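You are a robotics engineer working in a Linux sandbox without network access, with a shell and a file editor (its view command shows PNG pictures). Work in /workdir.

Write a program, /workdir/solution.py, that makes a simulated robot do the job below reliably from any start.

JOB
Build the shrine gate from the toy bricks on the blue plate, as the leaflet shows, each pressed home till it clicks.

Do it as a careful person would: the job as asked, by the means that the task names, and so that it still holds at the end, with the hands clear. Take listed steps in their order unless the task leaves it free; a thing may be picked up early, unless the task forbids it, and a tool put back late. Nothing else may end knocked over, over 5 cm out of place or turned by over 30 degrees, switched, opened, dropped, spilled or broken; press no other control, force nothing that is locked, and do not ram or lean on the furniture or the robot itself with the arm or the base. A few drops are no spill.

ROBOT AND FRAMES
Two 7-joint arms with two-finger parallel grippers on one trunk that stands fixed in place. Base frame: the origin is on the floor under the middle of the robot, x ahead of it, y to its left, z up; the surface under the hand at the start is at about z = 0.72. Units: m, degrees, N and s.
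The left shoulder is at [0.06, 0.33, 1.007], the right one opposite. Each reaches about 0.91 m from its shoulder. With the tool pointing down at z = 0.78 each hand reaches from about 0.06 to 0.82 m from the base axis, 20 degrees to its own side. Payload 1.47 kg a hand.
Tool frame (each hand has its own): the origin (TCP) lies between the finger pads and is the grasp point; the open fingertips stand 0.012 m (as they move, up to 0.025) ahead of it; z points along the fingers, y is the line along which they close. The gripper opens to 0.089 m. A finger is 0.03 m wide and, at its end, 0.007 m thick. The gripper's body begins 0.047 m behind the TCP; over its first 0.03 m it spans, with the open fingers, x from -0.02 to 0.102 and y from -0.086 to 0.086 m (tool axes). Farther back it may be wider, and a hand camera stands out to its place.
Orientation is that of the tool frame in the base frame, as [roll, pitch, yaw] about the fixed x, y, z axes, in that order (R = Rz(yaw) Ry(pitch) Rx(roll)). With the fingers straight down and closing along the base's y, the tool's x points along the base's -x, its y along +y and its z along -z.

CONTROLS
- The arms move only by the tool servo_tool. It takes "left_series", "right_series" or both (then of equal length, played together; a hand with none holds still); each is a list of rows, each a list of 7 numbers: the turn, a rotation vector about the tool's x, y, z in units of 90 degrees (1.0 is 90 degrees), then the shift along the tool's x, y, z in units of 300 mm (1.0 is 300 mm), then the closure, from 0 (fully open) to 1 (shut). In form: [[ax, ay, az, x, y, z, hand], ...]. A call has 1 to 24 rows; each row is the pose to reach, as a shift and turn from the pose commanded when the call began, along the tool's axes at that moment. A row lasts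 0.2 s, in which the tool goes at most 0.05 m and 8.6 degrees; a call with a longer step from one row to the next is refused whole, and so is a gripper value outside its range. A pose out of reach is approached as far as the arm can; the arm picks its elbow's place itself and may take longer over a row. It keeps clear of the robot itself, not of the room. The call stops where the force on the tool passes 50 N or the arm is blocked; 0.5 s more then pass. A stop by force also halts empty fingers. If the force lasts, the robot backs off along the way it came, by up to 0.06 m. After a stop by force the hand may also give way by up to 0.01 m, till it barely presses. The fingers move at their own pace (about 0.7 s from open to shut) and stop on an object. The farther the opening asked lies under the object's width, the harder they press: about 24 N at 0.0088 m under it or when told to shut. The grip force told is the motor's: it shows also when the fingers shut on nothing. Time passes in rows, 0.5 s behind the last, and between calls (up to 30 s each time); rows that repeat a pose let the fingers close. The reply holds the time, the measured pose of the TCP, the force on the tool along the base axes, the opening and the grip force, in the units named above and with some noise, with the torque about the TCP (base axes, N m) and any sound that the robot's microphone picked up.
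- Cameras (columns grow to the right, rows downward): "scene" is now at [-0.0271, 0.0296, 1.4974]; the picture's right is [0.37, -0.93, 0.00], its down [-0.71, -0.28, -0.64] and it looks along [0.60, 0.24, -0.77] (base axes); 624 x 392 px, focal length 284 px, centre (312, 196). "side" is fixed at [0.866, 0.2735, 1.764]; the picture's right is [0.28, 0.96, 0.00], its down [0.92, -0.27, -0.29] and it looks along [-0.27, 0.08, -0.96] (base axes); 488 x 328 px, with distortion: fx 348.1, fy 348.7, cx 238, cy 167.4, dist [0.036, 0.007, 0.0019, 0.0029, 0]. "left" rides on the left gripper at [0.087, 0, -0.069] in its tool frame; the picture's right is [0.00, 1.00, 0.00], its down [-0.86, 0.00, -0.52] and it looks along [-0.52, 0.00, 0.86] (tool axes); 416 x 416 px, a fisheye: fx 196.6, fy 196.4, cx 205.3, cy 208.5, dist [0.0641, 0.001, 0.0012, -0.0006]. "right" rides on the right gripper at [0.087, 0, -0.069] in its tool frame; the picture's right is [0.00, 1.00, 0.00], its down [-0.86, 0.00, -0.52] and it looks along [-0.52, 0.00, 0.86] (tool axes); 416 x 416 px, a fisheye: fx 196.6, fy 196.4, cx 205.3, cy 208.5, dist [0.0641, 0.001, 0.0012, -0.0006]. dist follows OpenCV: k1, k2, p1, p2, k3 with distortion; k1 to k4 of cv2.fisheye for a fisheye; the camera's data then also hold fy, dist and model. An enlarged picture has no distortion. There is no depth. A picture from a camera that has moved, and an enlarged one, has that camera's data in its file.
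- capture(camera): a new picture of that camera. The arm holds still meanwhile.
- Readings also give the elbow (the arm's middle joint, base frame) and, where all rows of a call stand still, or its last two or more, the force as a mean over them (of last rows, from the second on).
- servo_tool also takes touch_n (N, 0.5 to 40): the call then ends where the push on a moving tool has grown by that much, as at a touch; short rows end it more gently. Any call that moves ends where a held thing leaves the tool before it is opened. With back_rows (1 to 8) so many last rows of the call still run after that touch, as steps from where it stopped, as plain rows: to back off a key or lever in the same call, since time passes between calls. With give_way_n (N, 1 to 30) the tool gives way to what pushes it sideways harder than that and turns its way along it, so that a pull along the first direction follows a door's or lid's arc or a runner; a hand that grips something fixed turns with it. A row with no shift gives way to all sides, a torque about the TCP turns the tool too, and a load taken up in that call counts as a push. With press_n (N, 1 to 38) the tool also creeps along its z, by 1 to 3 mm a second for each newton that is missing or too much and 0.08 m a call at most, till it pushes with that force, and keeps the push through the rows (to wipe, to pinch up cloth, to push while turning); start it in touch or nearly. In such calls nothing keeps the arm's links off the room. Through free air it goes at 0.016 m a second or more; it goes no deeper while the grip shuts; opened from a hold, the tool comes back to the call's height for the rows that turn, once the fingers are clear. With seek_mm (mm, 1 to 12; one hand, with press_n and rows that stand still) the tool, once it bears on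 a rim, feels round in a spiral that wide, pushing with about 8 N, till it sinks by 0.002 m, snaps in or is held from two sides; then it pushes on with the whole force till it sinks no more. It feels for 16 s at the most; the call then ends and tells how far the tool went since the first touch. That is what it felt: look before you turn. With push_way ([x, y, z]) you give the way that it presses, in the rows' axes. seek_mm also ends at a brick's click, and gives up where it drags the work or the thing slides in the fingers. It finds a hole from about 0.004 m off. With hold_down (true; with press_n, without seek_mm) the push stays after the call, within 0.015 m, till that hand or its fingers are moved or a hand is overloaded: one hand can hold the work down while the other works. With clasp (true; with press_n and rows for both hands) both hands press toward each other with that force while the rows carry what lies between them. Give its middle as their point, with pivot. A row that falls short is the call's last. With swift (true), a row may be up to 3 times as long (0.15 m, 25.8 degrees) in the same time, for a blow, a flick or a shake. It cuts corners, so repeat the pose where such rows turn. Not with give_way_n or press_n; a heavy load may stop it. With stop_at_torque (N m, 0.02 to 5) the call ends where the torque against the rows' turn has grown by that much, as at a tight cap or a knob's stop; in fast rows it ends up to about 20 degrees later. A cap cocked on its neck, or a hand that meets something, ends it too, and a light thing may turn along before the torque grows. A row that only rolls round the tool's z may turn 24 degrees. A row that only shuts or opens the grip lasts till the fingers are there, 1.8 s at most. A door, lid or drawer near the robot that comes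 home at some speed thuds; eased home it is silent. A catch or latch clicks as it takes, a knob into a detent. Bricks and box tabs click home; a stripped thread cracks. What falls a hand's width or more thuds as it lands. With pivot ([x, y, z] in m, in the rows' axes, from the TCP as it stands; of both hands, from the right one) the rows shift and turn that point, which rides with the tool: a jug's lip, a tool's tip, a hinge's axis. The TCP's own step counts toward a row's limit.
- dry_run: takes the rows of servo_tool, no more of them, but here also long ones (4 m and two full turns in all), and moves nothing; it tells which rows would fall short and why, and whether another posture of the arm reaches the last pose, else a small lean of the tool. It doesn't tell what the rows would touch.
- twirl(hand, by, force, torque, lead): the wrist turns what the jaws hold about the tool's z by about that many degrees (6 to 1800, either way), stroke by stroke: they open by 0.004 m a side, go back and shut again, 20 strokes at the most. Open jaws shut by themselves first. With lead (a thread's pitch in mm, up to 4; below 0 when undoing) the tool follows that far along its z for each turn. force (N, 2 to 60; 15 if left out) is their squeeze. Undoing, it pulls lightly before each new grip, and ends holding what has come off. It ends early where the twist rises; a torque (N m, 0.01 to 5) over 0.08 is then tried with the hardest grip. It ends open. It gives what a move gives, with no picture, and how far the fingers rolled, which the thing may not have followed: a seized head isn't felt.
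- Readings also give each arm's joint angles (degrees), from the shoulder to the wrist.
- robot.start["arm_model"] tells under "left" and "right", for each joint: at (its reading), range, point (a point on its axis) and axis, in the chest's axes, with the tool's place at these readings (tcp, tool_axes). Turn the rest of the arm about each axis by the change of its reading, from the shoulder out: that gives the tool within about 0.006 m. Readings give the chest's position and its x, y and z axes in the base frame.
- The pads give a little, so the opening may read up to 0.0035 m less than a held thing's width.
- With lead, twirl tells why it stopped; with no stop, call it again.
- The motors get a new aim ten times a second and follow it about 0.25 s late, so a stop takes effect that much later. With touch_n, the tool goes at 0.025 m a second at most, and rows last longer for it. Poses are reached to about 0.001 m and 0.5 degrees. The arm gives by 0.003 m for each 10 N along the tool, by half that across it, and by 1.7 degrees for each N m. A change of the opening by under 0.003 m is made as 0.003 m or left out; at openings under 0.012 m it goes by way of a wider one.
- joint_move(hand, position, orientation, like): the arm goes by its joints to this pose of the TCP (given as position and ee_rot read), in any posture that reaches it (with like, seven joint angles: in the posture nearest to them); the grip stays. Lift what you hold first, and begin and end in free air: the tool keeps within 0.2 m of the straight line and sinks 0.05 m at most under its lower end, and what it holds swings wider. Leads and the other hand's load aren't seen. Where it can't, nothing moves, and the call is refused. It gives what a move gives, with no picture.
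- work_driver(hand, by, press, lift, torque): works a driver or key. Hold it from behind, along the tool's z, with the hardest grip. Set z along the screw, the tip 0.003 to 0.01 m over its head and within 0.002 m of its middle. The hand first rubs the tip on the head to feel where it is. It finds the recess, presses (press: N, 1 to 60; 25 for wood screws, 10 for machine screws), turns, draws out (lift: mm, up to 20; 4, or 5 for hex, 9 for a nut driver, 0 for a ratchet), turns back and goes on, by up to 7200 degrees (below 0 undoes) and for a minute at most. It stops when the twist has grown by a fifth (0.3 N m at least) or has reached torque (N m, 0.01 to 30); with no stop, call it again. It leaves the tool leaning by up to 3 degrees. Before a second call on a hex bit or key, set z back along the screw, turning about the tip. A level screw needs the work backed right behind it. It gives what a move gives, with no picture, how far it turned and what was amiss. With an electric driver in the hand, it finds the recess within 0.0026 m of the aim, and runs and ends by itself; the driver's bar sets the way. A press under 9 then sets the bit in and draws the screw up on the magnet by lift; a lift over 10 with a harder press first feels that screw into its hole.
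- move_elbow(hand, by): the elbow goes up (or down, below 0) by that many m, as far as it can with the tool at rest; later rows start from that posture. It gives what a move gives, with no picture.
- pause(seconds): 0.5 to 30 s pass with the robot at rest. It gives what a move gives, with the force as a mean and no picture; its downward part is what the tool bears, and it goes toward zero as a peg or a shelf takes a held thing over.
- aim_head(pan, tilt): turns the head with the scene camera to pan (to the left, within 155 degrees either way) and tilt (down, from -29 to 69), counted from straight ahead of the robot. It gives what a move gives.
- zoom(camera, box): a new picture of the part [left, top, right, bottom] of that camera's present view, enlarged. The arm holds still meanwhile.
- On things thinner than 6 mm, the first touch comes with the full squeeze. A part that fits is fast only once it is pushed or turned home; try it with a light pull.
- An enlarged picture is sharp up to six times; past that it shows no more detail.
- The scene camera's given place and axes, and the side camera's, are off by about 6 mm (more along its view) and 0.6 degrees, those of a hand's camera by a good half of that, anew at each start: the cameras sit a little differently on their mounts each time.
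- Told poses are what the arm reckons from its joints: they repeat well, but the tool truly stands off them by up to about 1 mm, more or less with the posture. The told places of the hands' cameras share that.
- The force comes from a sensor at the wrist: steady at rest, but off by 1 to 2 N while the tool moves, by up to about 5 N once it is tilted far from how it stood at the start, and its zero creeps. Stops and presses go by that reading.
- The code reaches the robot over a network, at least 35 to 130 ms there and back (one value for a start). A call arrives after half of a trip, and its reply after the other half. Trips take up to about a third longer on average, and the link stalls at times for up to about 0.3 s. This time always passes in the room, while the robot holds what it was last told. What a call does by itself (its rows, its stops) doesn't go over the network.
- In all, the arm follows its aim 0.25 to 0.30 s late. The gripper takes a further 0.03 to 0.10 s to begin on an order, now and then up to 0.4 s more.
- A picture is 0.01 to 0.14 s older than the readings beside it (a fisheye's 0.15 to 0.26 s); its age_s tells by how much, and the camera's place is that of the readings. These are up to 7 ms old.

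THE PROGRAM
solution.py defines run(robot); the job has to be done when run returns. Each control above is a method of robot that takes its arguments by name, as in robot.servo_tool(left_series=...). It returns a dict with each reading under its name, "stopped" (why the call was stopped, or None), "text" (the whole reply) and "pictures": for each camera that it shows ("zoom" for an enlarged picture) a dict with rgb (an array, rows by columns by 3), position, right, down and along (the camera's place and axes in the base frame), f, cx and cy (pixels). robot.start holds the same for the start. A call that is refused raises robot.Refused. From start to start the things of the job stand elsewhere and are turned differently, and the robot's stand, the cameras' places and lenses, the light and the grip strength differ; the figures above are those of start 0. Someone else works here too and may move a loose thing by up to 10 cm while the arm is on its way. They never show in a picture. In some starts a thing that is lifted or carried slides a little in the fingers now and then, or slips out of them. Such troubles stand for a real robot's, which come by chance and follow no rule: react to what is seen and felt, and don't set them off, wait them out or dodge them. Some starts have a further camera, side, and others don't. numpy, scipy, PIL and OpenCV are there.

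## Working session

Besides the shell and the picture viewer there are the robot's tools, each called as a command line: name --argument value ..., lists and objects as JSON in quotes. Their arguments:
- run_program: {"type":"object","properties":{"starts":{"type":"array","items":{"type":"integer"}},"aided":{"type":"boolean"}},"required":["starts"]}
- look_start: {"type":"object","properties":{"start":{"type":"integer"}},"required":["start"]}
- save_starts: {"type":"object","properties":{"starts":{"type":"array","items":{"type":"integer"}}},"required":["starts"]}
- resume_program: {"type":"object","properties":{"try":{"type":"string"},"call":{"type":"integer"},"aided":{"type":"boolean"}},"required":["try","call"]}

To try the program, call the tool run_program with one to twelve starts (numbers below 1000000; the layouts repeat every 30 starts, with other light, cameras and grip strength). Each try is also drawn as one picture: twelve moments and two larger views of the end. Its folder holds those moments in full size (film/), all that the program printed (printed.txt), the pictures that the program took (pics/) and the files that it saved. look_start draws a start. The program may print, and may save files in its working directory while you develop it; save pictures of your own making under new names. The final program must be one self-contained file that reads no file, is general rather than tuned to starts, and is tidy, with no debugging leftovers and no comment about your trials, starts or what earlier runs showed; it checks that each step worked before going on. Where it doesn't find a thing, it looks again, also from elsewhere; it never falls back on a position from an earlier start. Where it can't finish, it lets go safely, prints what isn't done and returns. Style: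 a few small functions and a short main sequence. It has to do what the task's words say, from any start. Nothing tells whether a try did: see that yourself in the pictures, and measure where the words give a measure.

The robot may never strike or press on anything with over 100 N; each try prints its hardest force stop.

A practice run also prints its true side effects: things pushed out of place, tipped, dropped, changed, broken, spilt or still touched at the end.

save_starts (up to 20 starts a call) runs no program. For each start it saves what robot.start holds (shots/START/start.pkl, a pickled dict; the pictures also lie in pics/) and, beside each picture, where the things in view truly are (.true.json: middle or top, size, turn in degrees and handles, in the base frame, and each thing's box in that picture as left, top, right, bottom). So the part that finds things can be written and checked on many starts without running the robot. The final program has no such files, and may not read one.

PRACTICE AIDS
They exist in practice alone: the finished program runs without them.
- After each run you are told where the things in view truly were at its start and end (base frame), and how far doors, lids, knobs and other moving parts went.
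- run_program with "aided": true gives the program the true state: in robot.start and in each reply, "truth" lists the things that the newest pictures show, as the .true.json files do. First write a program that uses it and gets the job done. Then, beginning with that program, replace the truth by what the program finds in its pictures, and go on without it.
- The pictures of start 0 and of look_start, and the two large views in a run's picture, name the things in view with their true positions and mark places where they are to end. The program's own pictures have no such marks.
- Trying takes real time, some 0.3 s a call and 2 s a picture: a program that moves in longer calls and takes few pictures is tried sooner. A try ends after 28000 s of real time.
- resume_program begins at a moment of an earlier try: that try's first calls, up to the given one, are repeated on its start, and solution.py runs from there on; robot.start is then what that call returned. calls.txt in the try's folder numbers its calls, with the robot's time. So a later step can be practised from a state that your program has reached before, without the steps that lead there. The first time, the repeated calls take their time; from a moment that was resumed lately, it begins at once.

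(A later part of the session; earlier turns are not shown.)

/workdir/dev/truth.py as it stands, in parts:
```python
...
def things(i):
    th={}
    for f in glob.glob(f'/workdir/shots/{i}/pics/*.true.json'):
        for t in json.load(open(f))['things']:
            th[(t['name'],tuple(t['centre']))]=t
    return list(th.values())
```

View /workdir/dev/m1.png

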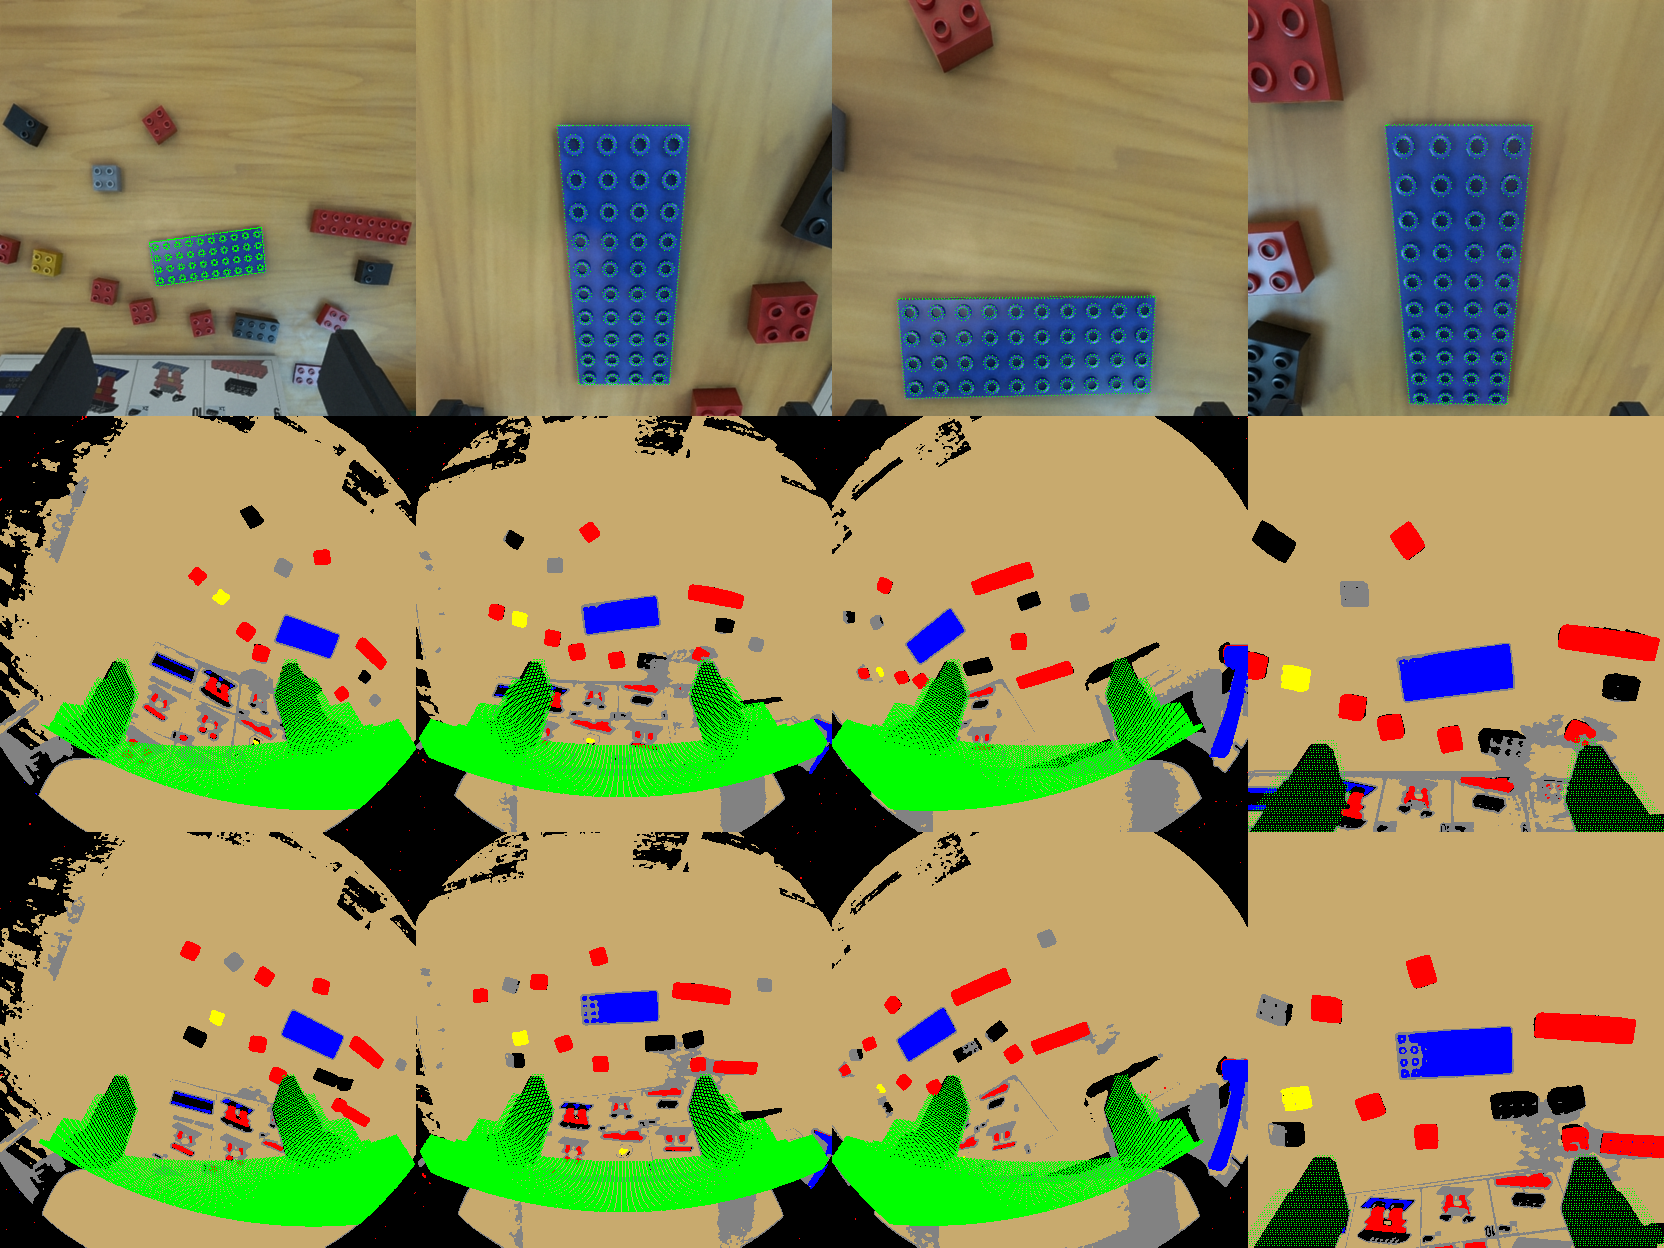

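```bash
cd /workdir; ls -la . src dev runs | head -100; cat src/a_models.py
```

```text
.:
total 36
drwxr-xr-x  8 agent agent 4096 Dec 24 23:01 .
drwxr-xr-x 22 root  root  4096 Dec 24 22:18 ..
drwxr-xr-x  2 agent agent 4096 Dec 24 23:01 dev
drwxr-xr-x  2 agent agent 4096 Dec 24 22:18 pics
drwxr-xr-x 15 agent agent 4096 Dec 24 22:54 runs
drwxr-xr-x 32 agent agent 4096 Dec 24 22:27 shots
-rw-r--r--  1 agent agent 4050 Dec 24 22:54 solution.py
drwxr-xr-x  2 agent agent 4096 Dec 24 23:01 src
drwxr-xr-x  3 agent agent 4096 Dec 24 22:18 start0

dev:
total 1172
drwxr-xr-x 2 agent agent    4096 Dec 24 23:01 .
drwxr-xr-x 8 agent agent    4096 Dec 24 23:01 ..
-rw-r--r-- 1 agent agent    2220 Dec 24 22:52 col.py
-rw-r--r-- 1 agent agent    3199 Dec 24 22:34 exp1.py
-rw-r--r-- 1 agent agent    2928 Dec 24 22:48 geo.py
-rw-r--r-- 1 agent agent    1199 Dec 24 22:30 lay.py
-rw-r--r-- 1 agent agent     526 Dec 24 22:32 leaf.py
-rw-r--r-- 1 agent agent    1471 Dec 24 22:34 lib0.py
-rw-r--r-- 1 agent agent 1120750 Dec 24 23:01 m1.png
-rw-r--r-- 1 agent agent     517 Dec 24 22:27 mont.py
-rw-r--r-- 1 agent agent     278 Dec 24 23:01 mount0.pkl
-rw-r--r-- 1 agent agent     278 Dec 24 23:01 mount31.pkl
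-rw-r--r-- 1 agent agent     278 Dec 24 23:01 mount37.pkl
-rw-r--r-- 1 agent agent     278 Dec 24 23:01 mount42.pkl
-rw-r--r-- 1 agent agent     278 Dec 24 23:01 mount53.pkl
-rw-r--r-- 1 agent agent     278 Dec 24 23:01 mount54.pkl
-rw-r--r-- 1 agent agent     760 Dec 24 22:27 summ.py
-rw-r--r-- 1 agent agent    2279 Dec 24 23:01 t1.py
-rw-r--r-- 1 agent agent     250 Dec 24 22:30 truth.py
-rw-r--r-- 1 agent agent    1076 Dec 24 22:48 v0.py

runs:
total 60
drwxr-xr-x 15 agent agent 4096 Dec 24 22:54 .
drwxr-xr-x  8 agent agent 4096 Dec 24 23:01 ..
drwxr-xr-x  4 agent agent 4096 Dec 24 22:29 003_start4
drwxr-xr-x  4 agent agent 4096 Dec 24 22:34 004_start4
drwxr-xr-x  4 agent agent 4096 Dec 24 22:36 005_start4
drwxr-xr-x  4 agent agent 4096 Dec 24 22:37 006_start4
drwxr-xr-x  4 agent agent 4096 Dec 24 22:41 007_start4
drwxr-xr-x  4 agent agent 4096 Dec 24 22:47 008_start0
drwxr-xr-x  4 agent agent 4096 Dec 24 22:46 008_start31
drwxr-xr-x  4 agent agent 4096 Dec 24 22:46 008_start37
drwxr-xr-x  4 agent agent 4096 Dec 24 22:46 008_start42
drwxr-xr-x  4 agent agent 4096 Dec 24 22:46 008_start53
drwxr-xr-x  4 agent agent 4096 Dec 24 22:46 008_start54
drwxr-xr-x  4 agent agent 4096 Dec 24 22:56 009_start2
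drwxr-xr-x  4 agent agent 4096 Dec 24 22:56 009_start7

src:
total 28
drwxr-xr-x 2 agent agent 4096 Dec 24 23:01 .
drwxr-xr-x 8 agent agent 4096 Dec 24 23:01 ..
-rw-r--r-- 1 agent agent 6619 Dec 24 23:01 a_models.py
-rw-r--r-- 1 agent agent 9228 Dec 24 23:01 b_vision.py
"""Build the shrine gate from toy bricks with the left arm and its hand camera."""
import itertools
from dataclasses import dataclass

import cv2
import numpy as np
from scipy import ndimage
from scipy.optimize import least_squares
from scipy.spatial.transform import Rotation

PITCH, BRICK, PLATE, STUD = 0.016, 0.0192, 0.0064, 0.0042
STUD_RINGS = (0.0029, 0.0047)
SEAM = 0.0001
TABLE = 0.72
SHOULDER = np.array([0.06, 0.33, 1.007])
FULL_OPENING = 0.0887
DEG = np.pi / 180


class Setback(Exception):
    """A step did not work out."""


# ---------------------------------------------------------------- geometry

def pose(shift=(0, 0, 0), turn=(0, 0, 0)):
    matrix = np.eye(4)
    matrix[:3, :3] = Rotation.from_rotvec(turn).as_matrix()
    matrix[:3, 3] = shift
    return matrix


def level(x, y, z, yaw=0.0):
    return pose((x, y, z), (0, 0, yaw))


def raised(matrix, height):
    return pose((0, 0, height)) @ matrix


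def apply(matrix, points):
    return np.asarray(points) @ matrix[:3, :3].T + matrix[:3, 3]


def turn_of(matrix):
    return Rotation.from_matrix(matrix[:3, :3]).as_rotvec()


def yaw_of(matrix):
    return np.arctan2(matrix[1, 0], matrix[0, 0])


def wrap(angle):
    return (angle + np.pi) % (2 * np.pi) - np.pi


def spread(reach, step):
    count = int(round(reach / step))
    return np.arange(-count, count + 1) * step


def grid(*axes):
    return np.stack(np.meshgrid(*axes, indexing="ij"), -1).reshape(-1, len(axes))


inv, norm = np.linalg.inv, np.linalg.norm
DOWN = pose(turn=(np.pi, 0, 0))


@dataclass
class Model:
    """Edge samples (straight ones and stud rings) and the convex solids that can hide them."""
    points: np.ndarray
    tangents: np.ndarray
    straight: np.ndarray
    solids: list

    def at(self, matrix):
        back = inv(matrix)
        return Model(apply(matrix, self.points), self.tangents @ matrix[:3, :3].T,
                     self.straight, [planes @ back for planes in self.solids])

    def __add__(self, other):
        return Model(np.r_[self.points, other.points], np.r_[self.tangents, other.tangents],
                     np.r_[self.straight, other.straight], self.solids + other.solids)


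def prism(profile, low, high, spacing=0.002):
    """A convex x-z profile (counter-clockwise) drawn out along y from low to high."""
    lines, planes = [], [(0, -1, 0, low), (0, 1, 0, -high)]
    for (x0, z0), (x1, z1) in zip(profile, profile[1:] + profile[:1]):
        lines += [((x0, y, z0), (x1, y, z1)) for y in (low, high)]
        lines.append(((x0, low, z0), (x0, high, z0)))
        normal = np.array([z1 - z0, 0, x0 - x1]) / np.hypot(z1 - z0, x0 - x1)
        planes.append((*normal, -normal @ (x0, 0, z0)))
    points, tangents = [], []
    for start, end in np.array(lines):
        count = max(1, int(norm(end - start) / spacing))
        points += [start + (end - start) * (k + 0.5) / count for k in range(count)]
        tangents += [(end - start) / norm(end - start)] * count
    return Model(np.array(points), np.array(tangents), np.ones(len(points), bool), [np.array(planes)])


def block(xs, ys, zs, spacing=0.002):
    return prism([(xs[0], zs[0]), (xs[1], zs[0]), (xs[1], zs[1]), (xs[0], zs[1])], *ys, spacing)


def rings(centres, radii):
    angles = (np.arange(12) + 0.5) * np.pi / 6
    out = np.c_[np.cos(angles), np.sin(angles), 0 * angles]
    points = np.concatenate([centre + radius * out for centre in centres for radius in radii])
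    tangents = np.tile(np.cross((0, 0, 1), out), (len(centres) * len(radii), 1))
    return Model(points, tangents, np.zeros(len(points), bool), [])


class Kind:
    """A sort of piece. Its origin is the middle of its underside; a slope falls toward +x."""

    def __init__(self, name, colour, long, wide, height, sloped=False):
        self.name, self.colour, self.height, self.sloped = name, colour, height, sloped
        self.length, self.width = long * PITCH, wide * PITCH
        self.symmetry = 1 if sloped else 4 if long == wide else 2
        x, y = self.length / 2 - SEAM, self.width / 2 - SEAM
        top = [(x, 0.0036), (PITCH - x, height)] if sloped else [(x, height)]
        columns = (np.arange(1 if sloped else long) - (long - 1) / 2) * PITCH
        studs = grid(columns, (np.arange(wide) - (wide - 1) / 2) * PITCH, [height + STUD])
        self.model = prism([(-x, 0), (x, 0), *top, (-x, height)], -y, y) + rings(studs, STUD_RINGS)


BASE = Kind("blue base plate", "blue", 10, 4, PLATE)
GREY = Kind("grey 2x2 brick", "grey", 2, 2, BRICK)
RED = Kind("red 2x2 brick", "red", 2, 2, BRICK)
YELLOW = Kind("yellow 2x2 brick", "yellow", 2, 2, BRICK)
TIE = Kind("red 2x8 plate", "red", 8, 2, PLATE)
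LINTEL = Kind("red 2x8 brick", "red", 8, 2, BRICK)
RIDGE = Kind("black 2x4 brick", "black", 4, 2, BRICK)
SLOPE = Kind("black 2x3 slope", "black", 3, 2, BRICK, sloped=True)
LOOSE_KINDS = (GREY, RED, YELLOW, TIE, LINTEL, RIDGE, SLOPE)


@dataclass
class Step:
    """One piece of the leaflet: where it sits on the base plate and how many studs it takes."""
    kind: Kind
    along: float
    bricks: int
    plates: int
    studs: int
    beside: bool = False

    @property
    def seat(self):
        return level(self.along * PITCH, 0, self.bricks * BRICK + self.plates * PLATE, np.pi * (self.along < 0))


LEAFLET = [
    Step(GREY, 2, 0, 1, 4), Step(GREY, -2, 0, 1, 4),
    Step(RED, 2, 1, 1, 4), Step(RED, -2, 1, 1, 4),
    Step(RED, 2, 2, 1, 4), Step(RED, -2, 2, 1, 4),
    Step(TIE, 0, 3, 1, 8),
    Step(YELLOW, 0, 3, 2, 4),
    Step(RED, 2, 3, 2, 4, beside=True), Step(RED, -2, 3, 2, 4, beside=True),
    Step(LINTEL, 0, 4, 2, 12),
    Step(RIDGE, 0, 5, 2, 8),
    Step(SLOPE, 3.5, 5, 2, 4, beside=True), Step(SLOPE, -3.5, 5, 2, 4, beside=True),
]


def tip_length(opening):
    """How far the fingertips stand ahead of the TCP: they swing on links as they close."""
    return np.sqrt(0.055 ** 2 - (opening / 2 - 0.009) ** 2) - 0.030


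def hand_model(opening):
    """Gripper body and fingers in the tool frame."""
    tip, inner = tip_length(opening), opening / 2
    finger = (block((-0.0155, 0.0155), (inner, inner + 0.0075), (tip - 0.016, tip), 0.005)
              + block((-0.0155, 0.0155), (inner, inner + 0.013), (tip - 0.036, tip - 0.016), 0.005)
              + block((-0.018, 0.018), (inner, inner + 0.022), (tip - 0.052, tip - 0.036), 0.008)
              + block((-0.02, 0.02), (inner, inner + 0.042), (-0.09, tip - 0.052), 0.008))
    body = block((-0.039, 0.039), (-0.05, 0.05), (-0.15, -0.047), 0.012)
    return body + finger + finger.at(level(0, 0, 0, np.pi))


CAMERA_BLOCK = block((0.04, 0.102), (-0.025, 0.025), (-0.12, -0.047), 0.012)
```

```bash
cd /workdir; cat src/b_vision.py; cat dev/t1.py; cat dev/lib0.py; cat dev/truth.py
```

```text
# ---------------------------------------------------------------- vision

COLOURS = ("wood", "blue", "red", "yellow", "grey", "black")


def colour_labels(rgb):
    """Index into COLOURS for each pixel, judged against the table's wood in the same picture."""
    rgb = cv2.GaussianBlur(rgb, (0, 0), 0.7) + 6
    red, green, blue = rgb.transpose(2, 0, 1)
    wood = (green > 60) & (green < red * 1.02) & (green > red * 0.72) & (blue > green * 0.45) & (blue < green * 0.82)
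    table = np.median(rgb[wood], 0) if wood.mean() > 0.02 else np.array([156.0, 136, 90])
    red, light, blue = np.log(rgb / table).transpose(2, 0, 1)
    warm, cold = red - light, blue - light
    tests = [cold > 0.72, warm + 0.45 * cold > 0.27, (cold < -0.26) & (light > -0.8), light < -0.65,
             (cold > 0.3) & (light < 0.12)]
    return np.select(tests, [COLOURS.index(c) for c in ("blue", "red", "yellow", "black", "grey")], 0)


def hidden(points, eye, solids):
    """Which points have one of the convex solids between them and the eye."""
    covered = np.zeros(len(points), bool)
    for planes in solids:
        start = planes[:, :3] @ points.T + planes[:, 3:] + 0.0002
        rate = (planes[:, :3] @ eye + planes[:, 3] + 0.0002)[:, None] - start
        cross = -start / np.where(abs(rate) < 1e-12, 1e-12, rate)
        covered |= np.where(rate < 0, cross, 0).max(0, initial=0) < np.where(rate >= 0, cross, 1).min(0, initial=1)
    return covered


def camera_pose(picture):
    axes = np.array([picture["right"], picture["down"], picture["along"]]).T
    return pose(picture["position"], Rotation.from_matrix(axes).as_rotvec())


class View:
    """A picture of the hand camera, with its corrected pose and the solids that block it."""

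    def __init__(self, picture, mount, blockers):
        self.lens, self.blockers = picture, blockers
        self.rgb = np.asarray(picture["rgb"], np.float32)
        self.fisheye = picture.get("model") == "fisheye"
        self.told = camera_pose(picture)
        self.pose = self.told @ mount
        self.eye = self.pose[:3, 3]
        self.labels = colour_labels(self.rgb)
        self.tensors = {}

    def project(self, points):
        local, lens = (points - self.eye) @ self.pose[:3, :3], self.lens
        if self.fisheye:
            radius = np.maximum(norm(local[..., :2], axis=-1, keepdims=True), 1e-9)
            angle = np.arctan2(radius, local[..., 2:])
            flat = local[..., :2] / radius * angle * np.polyval([*lens["dist"][::-1], 1], angle ** 2)
        else:
            flat = local[..., :2] / np.maximum(local[..., 2:], 1e-3)
        return flat * (lens["f"], lens.get("fy", lens["f"])) + (lens["cx"], lens["cy"])

    def scale(self, point):
        """Pixels per metre at a point."""
        return self.lens["f"] / (norm(point - self.eye) if self.fisheye else (point - self.eye) @ self.pose[:3, 2])

    def sees(self, points, solids=()):
        pixels, size = self.project(points), np.array(self.rgb.shape[1::-1])
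        seen = ((pixels > 3) & (pixels < size - 4)).all(1)
        if self.fisheye:
            seen &= norm(pixels - size / 2, axis=1) < 0.52 * size[0]
        seen[seen] = ~hidden(points[seen], self.eye, [*self.blockers, *solids])
        return seen

    def read(self, image, pixels):
        column = np.clip(np.rint(pixels[..., 0]).astype(int), 0, image.shape[1] - 1)
        row = np.clip(np.rint(pixels[..., 1]).astype(int), 0, image.shape[0] - 1)
        return image[row, column]

    def edges(self, model):
        """The visible edge samples of a placed model: their mask, pixels and normals in the picture."""
        seen = self.sees(model.points, model.solids)
        pixels = self.project(model.points[seen])
        along = self.project(model.points[seen] + 1e-4 * model.tangents[seen]) - pixels
        return seen, pixels, along[:, ::-1] * (1, -1) / np.maximum(norm(along, axis=1, keepdims=True), 1e-9)

    def contrast(self, pixels, normals, blur):
        """How clearly (0 to 1) the picture shows an edge across these normals."""
        blur = max(0.7, round(blur * 2) / 2)
        if blur not in self.tensors:
            smooth = cv2.GaussianBlur(np.sqrt(self.rgb + 10) * 20 * blur, (0, 0), blur)
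            down, right = np.gradient(smooth, axis=(0, 1))
            self.tensors[blur] = np.dstack([(right * right).sum(2), (right * down).sum(2), (down * down).sum(2)])
        tensor, (x, y) = self.read(self.tensors[blur], pixels), normals.T
        across = np.maximum(tensor[..., 0] * x * x + 2 * tensor[..., 1] * x * y + tensor[..., 2] * y * y, 0)
        strength = np.maximum(np.sqrt(across) - np.sqrt(abs(tensor[..., 0] + tensor[..., 2] - across)), 0)
        return strength / (strength + 5)

    def nearest_edge(self, pixels, normals, window):
        """Offset along each normal to the best edge within the window, and that edge's strength."""
        offsets = spread(window + 1, 0.5)
        line = pixels[:, None] + normals[:, None] * offsets[:, None]
        side = normals[:, None, ::-1] * (1, -1)
        profile = sum(cv2.remap(self.rgb, (line + k * side).astype(np.float32), None, cv2.INTER_CUBIC,
                                borderMode=cv2.BORDER_REPLICATE) for k in (-1, 0, 1)) / 3
        slope = norm(profile[:, 2:] - profile[:, :-2], axis=2)
        before, middle, after = slope[:, :-2], slope[:, 1:-1], slope[:, 2:]
        peaks = middle * ((middle >= before) & (middle >= after))
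        best = np.arange(len(pixels)), np.argmax(peaks * np.exp(-(offsets[2:-2] / window) ** 2), 1)
        bend = np.minimum(before[best] - 2 * middle[best] + after[best], -1e-6)
        return offsets[2:-2][best[1]] + np.clip((before[best] - after[best]) / bend / 4, -0.25, 0.25), peaks[best]


def search(views, model, guesses, shifts, blur):
    """For each guess the shift that lays the model's straight edges best on the pictures, best first."""
    chosen = np.flatnonzero(model.straight)[::1 + model.straight.sum() // 500]
    outline = Model(model.points[chosen], model.tangents[chosen], model.straight[chosen], model.solids)
    found = []
    for guess in guesses:
        placed, total, count = outline.at(guess), np.zeros(len(shifts)), 10
        for view in views:
            seen, _, normals = view.edges(placed)
            pixels = view.project(placed.points[seen] + shifts[:, None])
            total += view.contrast(pixels, normals, blur * view.scale(guess[:3, 3])).sum(1)
            count += seen.sum()
        found.append((total.max() / count, pose(shifts[total.argmax()]) @ guess))
    return [matrix for _, matrix in sorted(found, key=lambda item: -item[0])]


def refine(views, model, start, slack, anchor=None):
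    """Fit a pose to the edges. slack: how far it may leave the anchor, in m and rad along its own axes."""
    anchor = start if anchor is None else anchor
    offset = inv(anchor) @ start
    state, slack = np.r_[offset[:3, 3], turn_of(offset)], np.array(slack)
    for reach in (0.0014, 0.0011, 0.0009, 0.0007, 0.0005, 0.0004, 0.0003, 0.0003):
        poses = [anchor @ pose(s[:3], s[3:]) for s in state + np.r_[np.zeros((1, 6)), np.eye(6) * 1e-5]]
        placed, normal, pull = model.at(poses[0]), np.diag(slack ** -2), -state / slack ** 2
        for view in views:
            seen, pixels, normals = view.edges(placed)
            if seen.any():
                window = max(1.5, reach * view.scale(placed.points[seen].mean(0)))
                miss, strength = view.nearest_edge(pixels, normals, window)
                rates = np.array([((view.project(apply(p, model.points[seen])) - pixels) * normals).sum(1)
                                  for p in poses[1:]]) / 1e-5
                weight = strength ** 2 / (strength ** 2 + 36) / (1 + (miss / (0.35 * window)) ** 2)
                normal, pull = normal + (rates * weight) @ rates.T, pull + rates @ (weight * miss)
        state = state + np.linalg.solve(normal, pull)
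    return anchor @ pose(state[:3], state[3:])


def support(views, model, matrix):
    """The share of the model's visible edges that the pictures confirm."""
    placed, hits = model.at(matrix), [np.zeros(10)]
    for view in views:
        seen, pixels, normals = view.edges(placed)
        if seen.any():
            near = max(0.7, 0.00025 * view.scale(placed.points[seen].mean(0)))
            miss, strength = view.nearest_edge(pixels, normals, 2.5 * near)
            hits.append((abs(miss) < near) * strength ** 2 / (strength ** 2 + 25))
    return np.concatenate(hits).mean()


def match(views, model, guesses, shifts, slack, keep=2):
    """Search coarsely, fit the best few guesses and return the winner as (support, pose)."""
    fits = [refine(views, model, start, slack) for start in search(views, model, guesses, shifts, 0.001)[:keep]]
    return max(((support(views, model, fit), fit) for fit in fits), key=lambda item: item[0])


ON_TABLE = (0.01, 0.01, 0.0004, 0.15 * DEG, 0.15 * DEG, 10 * DEG)
FREE = (0.01, 0.01, 0.01, 2 * DEG, 2 * DEG, 10 * DEG)


def match_on_table(views, model, guess, reach, turns, slack=ON_TABLE, keep=2):
    steps = spread(reach, 0.002)
    guesses = [guess @ level(0, 0, 0, turn) for turn in turns]
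    return match(views, model, guesses, grid(steps, steps, [0]), slack, keep)

import sys,pickle,time;sys.path.insert(0,'dev')
exec(open('src/a_models.py').read()+open('src/b_vision.py').read())
from truth import things
np.set_printoptions(precision=2,suppress=True,linewidth=170)
def mk(l,mount=np.eye(4),w=0.0887):
    M=np.eye(4);M[:3,:3]=l[4];M[:3,3]=l[3]
    return View(l[1],mount,hand_model(w).at(M).solids)
def draw(v,items,k=2):
    im=cv2.resize(v.rgb.astype(np.uint8),None,fx=k,fy=k,interpolation=cv2.INTER_CUBIC)
    for m,M in items:
        seen,px,n=v.edges(m.at(M))
        for u in px*k+(k-1)/2: cv2.circle(im,tuple(u.round().astype(int)),1 if k>1 else 0,(0,255,0),-1)
    return im
if __name__=='__main__':
  out=[]
  for s in (0,31,37,42,53,54):
    log=pickle.load(open(f'runs/008_start{s}/log.pkl','rb'))
    b=[t for t in things(s%30) if 'base' in t['name']][0];G=level(*b['centre'][:2],.72,b['yaw']*DEG)
    obs=[];t0=time.time()
    for l in [log[3]]+log[6:]:
        v=mk(l);sc,M=match_on_table([v],BASE.model,G,0.012,spread(3*DEG,1.5*DEG),FREE)
        M=refine([v],BASE.model,M,FREE)
        obs.append((v.told,inv(v.pose)@M));print(round(sc,2),round(support([v],BASE.model,M),2),end='; ')
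        if s==37: out.append(draw(v,[(BASE.model,M)],1))
    def res(x):
        r=[]
        for told,rel in obs:
            E=inv(level(*x[6:]))@told@pose(x[:3],x[3:6])@rel
            r+=[*(E[:3,3]/0.0003),*(turn_of(E)/(0.15*DEG))]
        return np.r_[r,x[:3]/0.004,x[3:6]/(0.5*DEG)]
    x=least_squares(res,np.r_[np.zeros(6),G[:3,3],yaw_of(G)],x_scale=1e-3).x
    print(time.time()-t0);print(s,x[:3]*1e3,x[3:6]/DEG,(x[6:9]-G[:3,3])*1e3,round(wrap(x[9]-yaw_of(G))/DEG,2));print(res(x)[:24]*np.tile([.3,.3,.3,.15,.15,.15],4))
    pickle.dump(pose(x[:3],x[3:6]),open(f'dev/mount{s}.pkl','wb'))
    if s in(37,54):
        for l in (log[0],log[2],log[4],log[3]):
            v=mk(l);pal=np.array([(200,170,110),(0,0,255),(255,0,0),(255,255,0),(130,130,130),(0,0,0)],np.uint8)
            im=pal[v.labels]
            cells=grid(np.arange(.0,1.2,.004),np.arange(-.6,1.2,.004),[.72]);px=v.project(cells[hidden(cells,v.eye,v.blockers)]).round().astype(int);px=px[(px.min(1)>=0)&(px.max(1)<416)]
            im[px[:,1],px[:,0]]=(0,255,0);out.append(im)
  cv2.imwrite('dev/m1.png',np.vstack([np.hstack(out[k:k+4]) for k in (0,4,8)])[...,::-1])
import numpy as np, pickle
from scipy.spatial.transform import Rotation as Rot
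def frame(yaw,tilt=0):
    R=np.array([[np.cos(yaw),np.sin(yaw),0],[np.sin(yaw),-np.cos(yaw),0],[0,0,-1]])
    return R@Rot.from_rotvec([0,tilt,0]).as_matrix()
class Arm:
    def __init__(s,robot,side):
        s.robot=robot;s.side=side;s.r=robot.start;s.hand=0
    @property
    def p(s): return np.array(s.r[s.side+'_position'])
    @property
    def R(s): return Rot.from_euler('xyz',s.r[s.side+'_ee_rot'],degrees=True).as_matrix()
    def rows(s,p,R,step=0.04,hand=None):
        if hand is not None: s.hand=hand
        d=s.R.T@(np.array(p)-s.p); w=Rot.from_matrix(s.R.T@R).as_rotvec()
        n=max(1,int(np.ceil(max(np.linalg.norm(d)/step,np.degrees(np.linalg.norm(w))/8.4))))
        return [list(w*k/n/(np.pi/2))+list(d*k/n/0.3)+[s.hand] for k in range(1,n+1)]
    def go(s,p,R=None,step=0.04,hand=None,**kw):
        R=s.R if R is None else R
        while True:
            rows=s.rows(p,R,step,hand)
            s.r=s.robot.servo_tool(**{s.side+'_series':rows[:24]},**kw)
            if len(rows)<=24 or s.r['stopped']: break
        s.show()
    def show(s):
        r=s.r;k=s.side
        print(r['time'],r['stopped'],r[k+'_position'],r[k+'_ee_rot'],'F',r[k+'_force'],'w',r[k+'_gripper_width'],r[k+'_grip_force'],[ (a,r[a]) for a in r if not a.startswith(('left_','right_','chest','head','left joints','right joints')) and a not in('text','time','stopped','pictures','truth')])
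import pickle,json,glob,numpy as np
def things(i):
    th={}
    for f in glob.glob(f'/workdir/shots/{i}/pics/*.true.json'):
        for t in json.load(open(f))['things']:
            th[(t['name'],tuple(t['centre']))]=t
    return list(th.values())
```

```bash
cd /workdir; cat solution.py; ls start0/pics runs/008_start0 runs/008_start0/pics runs/004_start4/pics; cat runs/004_start4/calls.txt | head -50; python3 - <<'E'
import sys;sys.path.insert(0,'dev')
from truth import things
for t in things(0): print(t)
E
```

```text
import numpy as np, pickle
from scipy.spatial.transform import Rotation as Rot
def frame(yaw,tilt=0):
    R=np.array([[np.cos(yaw),np.sin(yaw),0],[np.sin(yaw),-np.cos(yaw),0],[0,0,-1]])
    return R@Rot.from_rotvec([0,tilt,0]).as_matrix()
class Arm:
    def __init__(s,robot,side):
        s.robot=robot;s.side=side;s.r=robot.start;s.hand=0
    @property
    def p(s): return np.array(s.r[s.side+'_position'])
    @property
    def R(s): return Rot.from_euler('xyz',s.r[s.side+'_ee_rot'],degrees=True).as_matrix()
    def rows(s,p,R,step=0.04,hand=None):
        if hand is not None: s.hand=hand
        d=s.R.T@(np.array(p)-s.p); w=Rot.from_matrix(s.R.T@R).as_rotvec()
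        n=max(1,int(np.ceil(max(np.linalg.norm(d)/step,np.degrees(np.linalg.norm(w))/8.4))))
        return [list(w*k/n/(np.pi/2))+list(d*k/n/0.3)+[s.hand] for k in range(1,n+1)]
    def go(s,p,R=None,step=0.04,hand=None,**kw):
        R=s.R if R is None else R
        while True:
            rows=s.rows(p,R,step,hand)
            s.r=s.robot.servo_tool(**{s.side+'_series':rows[:24]},**kw)
            if len(rows)<=24 or s.r['stopped']: break
        if s.r["stopped"]: s.show()
    def show(s):
        r=s.r;k=s.side
        print(r['time'],r['stopped'],r[k+'_position'],r[k+'_ee_rot'],'F',r[k+'_force'],'w',r[k+'_gripper_width'],r[k+'_grip_force'],[ (a,r[a]) for a in r if not a.startswith(('left_','right_','chest','head','left joints','right joints')) and a not in('text','time','stopped','pictures','truth')])
S=np.array([.06,.33,1.007])
def stretch(p,R):
    c=p-0.247*R[:,2]-S;e=c-R[:,2]*(c@R[:,2]);return np.linalg.norm(c-0.076*e/np.linalg.norm(e))
def run(robot):
    L=Arm(robot,'left');Rr=Arm(robot,'right')
    S2=S*[1,-1,1]
    d=Rr.p-S2;a=np.arctan2(d[1],d[0]);Q=Rot.from_rotvec([0,0,-a-0.1]).as_matrix()
    Rr.go((S2+Q@d)*[1,1,0]+[0,0,1.08],Q@Rr.R)
    L.r=Rr.r
    L.go(L.p*[1,1,0]+[0,0,1.1])
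    L.go([0.56,0.45,1.1],frame(np.radians(100)))
    L.go([0.62,0.35,0.95],frame(0))
    print(L.r['left_elbow'],L.r['left_joint angles'])
    L.r=robot.move_elbow(hand='left',by=0.2)
    print(L.r['left_elbow'],L.r['left_joint angles'])
    T=robot.capture(camera='left')['truth']+robot.start['truth']
    done=[]
    for t in T:
        c=np.array(t['centre'])
        if np.hypot(*(c-S)[:2])<0.72 or t['centre'] in done or 'box' in t['name']: continue
        done.append(t['centre'])
        a=np.radians(t['yaw']);az=np.arctan2(*(c-S)[1::-1]);best=None
        if 'slop' in t['name']: c=c-0.008*np.array([np.cos(a),np.sin(a),0])
        for k in range(0,4,1 if 'two-by-two' in t['name'] else 2):
            yaw=(a+k*np.pi/2-az+np.pi)%(2*np.pi)-np.pi
            if abs(yaw)>2.3: continue
            for pitch in range(-15,45,5):
                for roll in range(-26,27,2):
                    R=frame(yaw+az)@Rot.from_euler('XY',[roll,pitch],degrees=True).as_matrix()
                    tips=np.array([[x,y,0.024] for x in(-.015,.015) for y in(-.028,.028)])@R.T
                    z=0.7215-tips[:,2].min()
                    p=c*[1,1,0]+[0,0,z]; p=p-R[:,2]*((0.733-z)/R[2,2])*[1,1,0]
                    cost=abs(pitch)+3*abs(roll)
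                    if stretch(p,R)<0.622 and (best is None or cost<best[0]): best=(cost,p,R,yaw+az,pitch,roll)
        _,p,R,yaw,pitch,roll=best
        print(t['name'],t['centre'],t['yaw'],'pitch,roll',pitch,roll)
        L.go(p-R[:,2]*0.06+[0,0,.03],R,hand=1-0.042/0.0887)
        L.go(p-R[:,2]*0.03,R)
        L.go(p,R,touch_n=4,step=0.01);L.show();print(L.r['left_elbow'],L.r['left_joint angles'])
        robot.zoom(camera='left',box=[130,150,286,306])
        L.go(L.p,hand=1);L.show()
        robot.zoom(camera='left',box=[130,150,286,306])
        L.go(p-R[:,2]*0.04,R);L.show()
        r=robot.zoom(camera='left',box=[130,150,286,306])
        print([(q['centre'],q['yaw'],q['tilt']) for q in r['truth'] if q['name']==t['name'] and q['centre'][2]>0.74])
        robot.capture(camera='side')
        L.go(p+[0,0,.002],R);L.go(L.p,hand=0.45);L.go(p-R[:,2]*0.06+[0,0,.03],R)
        L.go([0.62,0.35,0.85],frame(0))
runs/004_start4/pics:
000_left.json
000_left.png
000_right.json
000_right.png
000_scene.json
000_scene.png
000_side.json
000_side.png
005_left.json
005_left.png
007_left.json
007_left.png
008_side.json
008_side.png
011_left.json
011_left.png
012_zoom.json
012_zoom.png
014_left.json
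014_left.png
015_zoom.json
015_zoom.png
018_left.json
018_left.png
019_zoom.json
019_zoom.png
022_left.json
022_left.png
023_zoom.json
023_zoom.png
025_zoom.json
025_zoom.png
027_zoom.json
027_zoom.png
030_zoom.json
030_zoom.png
031_side.json
031_side.png
034_zoom.json
034_zoom.png

runs/008_start0:
calls.txt
film
film.png
jit.pkl
log.pkl
pics
printed.txt
solution.py

runs/008_start0/pics:
000_left.json
000_left.png
000_right.json
000_right.png
000_scene.json
000_scene.png
000_side.json
000_side.png
006_left.json
006_left.png
007_zoom.json
007_zoom.png
009_left.json
009_left.png
010_zoom.json
010_zoom.png
013_left.json
013_left.png
014_zoom.json
014_zoom.png
017_zoom.json
017_zoom.png
019_zoom.json
019_zoom.png
022_zoom.json
022_zoom.png

start0/pics:
000_left.json
000_left.png
000_right.json
000_right.png
000_scene.json
000_scene.png
000_side.json
000_side.png
1 2.5 s servo_tool
2 3.6 s servo_tool
3 6.7 s servo_tool
4 6.8 s capture
5 9.7 s servo_tool
6 9.8 s capture
7 9.8 s capture
8 12.1 s servo_tool
9 12.2 s capture
10 12.3 s zoom
11 13.4 s servo_tool
12 13.5 s capture
13 13.6 s zoom
14 14.9 s servo_tool
15 16.1 s servo_tool
16 16.2 s capture
17 16.3 s zoom
18 20.1 s servo_tool
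19 20.3 s capture
20 20.4 s zoom
21 21.4 s servo_tool
22 21.5 s zoom
23 23.6 s servo_tool
24 23.7 s zoom
25 41.0 s servo_tool
26 41.0 s zoom
27 41.2 s capture
28 42.7 s servo_tool
29 43.9 s servo_tool
30 44.0 s zoom
{'name': 'blue base plate', 'centre': [0.696, 0.366, 0.725], 'size': [0.16, 0.064, 0.011], 'yaw': 110.0, 'tilt': 0, 'foot_top_z': [0.72, 0.731], 'box': [137, 238, 196, 268]}
{'name': 'grey two-by-two brick', 'centre': [0.549, 0.57, 0.732], 'size': [0.032, 0.032, 0.023], 'yaw': -62.0, 'tilt': 0, 'foot_top_z': [0.72, 0.743], 'box': [233, 205, 250, 223]}
{'name': 'grey two-by-two brick', 'centre': [0.653, -0.012, 0.732], 'size': [0.032, 0.032, 0.023], 'yaw': -119.0, 'tilt': 0, 'foot_top_z': [0.72, 0.743], 'box': [48, 233, 60, 247]}
{'name': 'red two-by-two brick', 'centre': [0.557, 0.437, 0.732], 'size': [0.032, 0.032, 0.023], 'yaw': -73.0, 'tilt': 0, 'foot_top_z': [0.72, 0.743], 'box': [178, 207, 196, 224]}
{'name': 'red two-by-two brick', 'centre': [0.61, 0.609, 0.732], 'size': [0.032, 0.032, 0.023], 'yaw': -119.0, 'tilt': 0, 'foot_top_z': [0.72, 0.743], 'box': [245, 224, 263, 241]}
{'name': 'red two-by-two brick', 'centre': [0.602, 0.275, 0.732], 'size': [0.032, 0.032, 0.023], 'yaw': -95.0, 'tilt': 0, 'foot_top_z': [0.72, 0.743], 'box': [122, 222, 136, 237]}
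{'name': 'red two-by-two brick', 'centre': [0.483, 0.258, 0.732], 'size': [0.032, 0.032, 0.023], 'yaw': -110.0, 'tilt': 0, 'foot_top_z': [0.72, 0.743], 'box': [104, 181, 121, 199]}
{'name': 'red two-by-eight building plate', 'centre': [0.463, 0.069, 0.725], 'size': [0.128, 0.032, 0.011], 'yaw': -79.0, 'tilt': 0, 'foot_top_z': [0.72, 0.731], 'box': [34, 172, 72, 195]}
{'name': 'yellow two-by-two brick', 'centre': [0.517, 0.516, 0.732], 'size': [0.032, 0.032, 0.023], 'yaw': -93.0, 'tilt': 0, 'foot_top_z': [0.72, 0.743], 'box': [213, 194, 229, 210]}
{'name': 'red two-by-two brick', 'centre': [0.705, 0.507, 0.732], 'size': [0.032, 0.032, 0.023], 'yaw': -84.0, 'tilt': 0, 'foot_top_z': [0.72, 0.743], 'box': [208, 252, 220, 265]}
{'name': 'red two-by-two brick', 'centre': [0.646, 0.521, 0.732], 'size': [0.032, 0.032, 0.023], 'yaw': 101.0, 'tilt': 0, 'foot_top_z': [0.72, 0.743], 'box': [213, 236, 227, 251]}
{'name': 'red two-by-eight brick', 'centre': [0.698, 0.097, 0.732], 'size': [0.128, 0.032, 0.023], 'yaw': 76.0, 'tilt': 0, 'foot_top_z': [0.72, 0.743], 'box': [66, 242, 105, 263]}
{'name': 'black two-by-four brick', 'centre': [0.626, 0.199, 0.732], 'size': [0.064, 0.032, 0.023], 'yaw': -108.0, 'tilt': 0, 'foot_top_z': [0.72, 0.743], 'box': [95, 226, 118, 245]}
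{'name': 'black two-by-three sloped brick', 'centre': [0.7, 0.21, 0.732], 'size': [0.048, 0.032, 0.023], 'yaw': -64.0, 'tilt': 0, 'foot_top_z': [0.72, 0.743]}
{'name': 'black two-by-three sloped brick', 'centre': [0.698, 0.567, 0.732], 'size': [0.048, 0.032, 0.023], 'yaw': 86.0, 'tilt': 0, 'foot_top_z': [0.72, 0.743], 'box': [226, 250, 244, 263]}
{'name': 'leaflet', 'centre': [0.378, 0.575, 0.853], 'size': [0.42, 0.193, 0.265], 'yaw': 91.0, 'tilt': 0, 'foot_top_z': [0.72, 0.985], 'box': [69, 106, 447, 195]}
```

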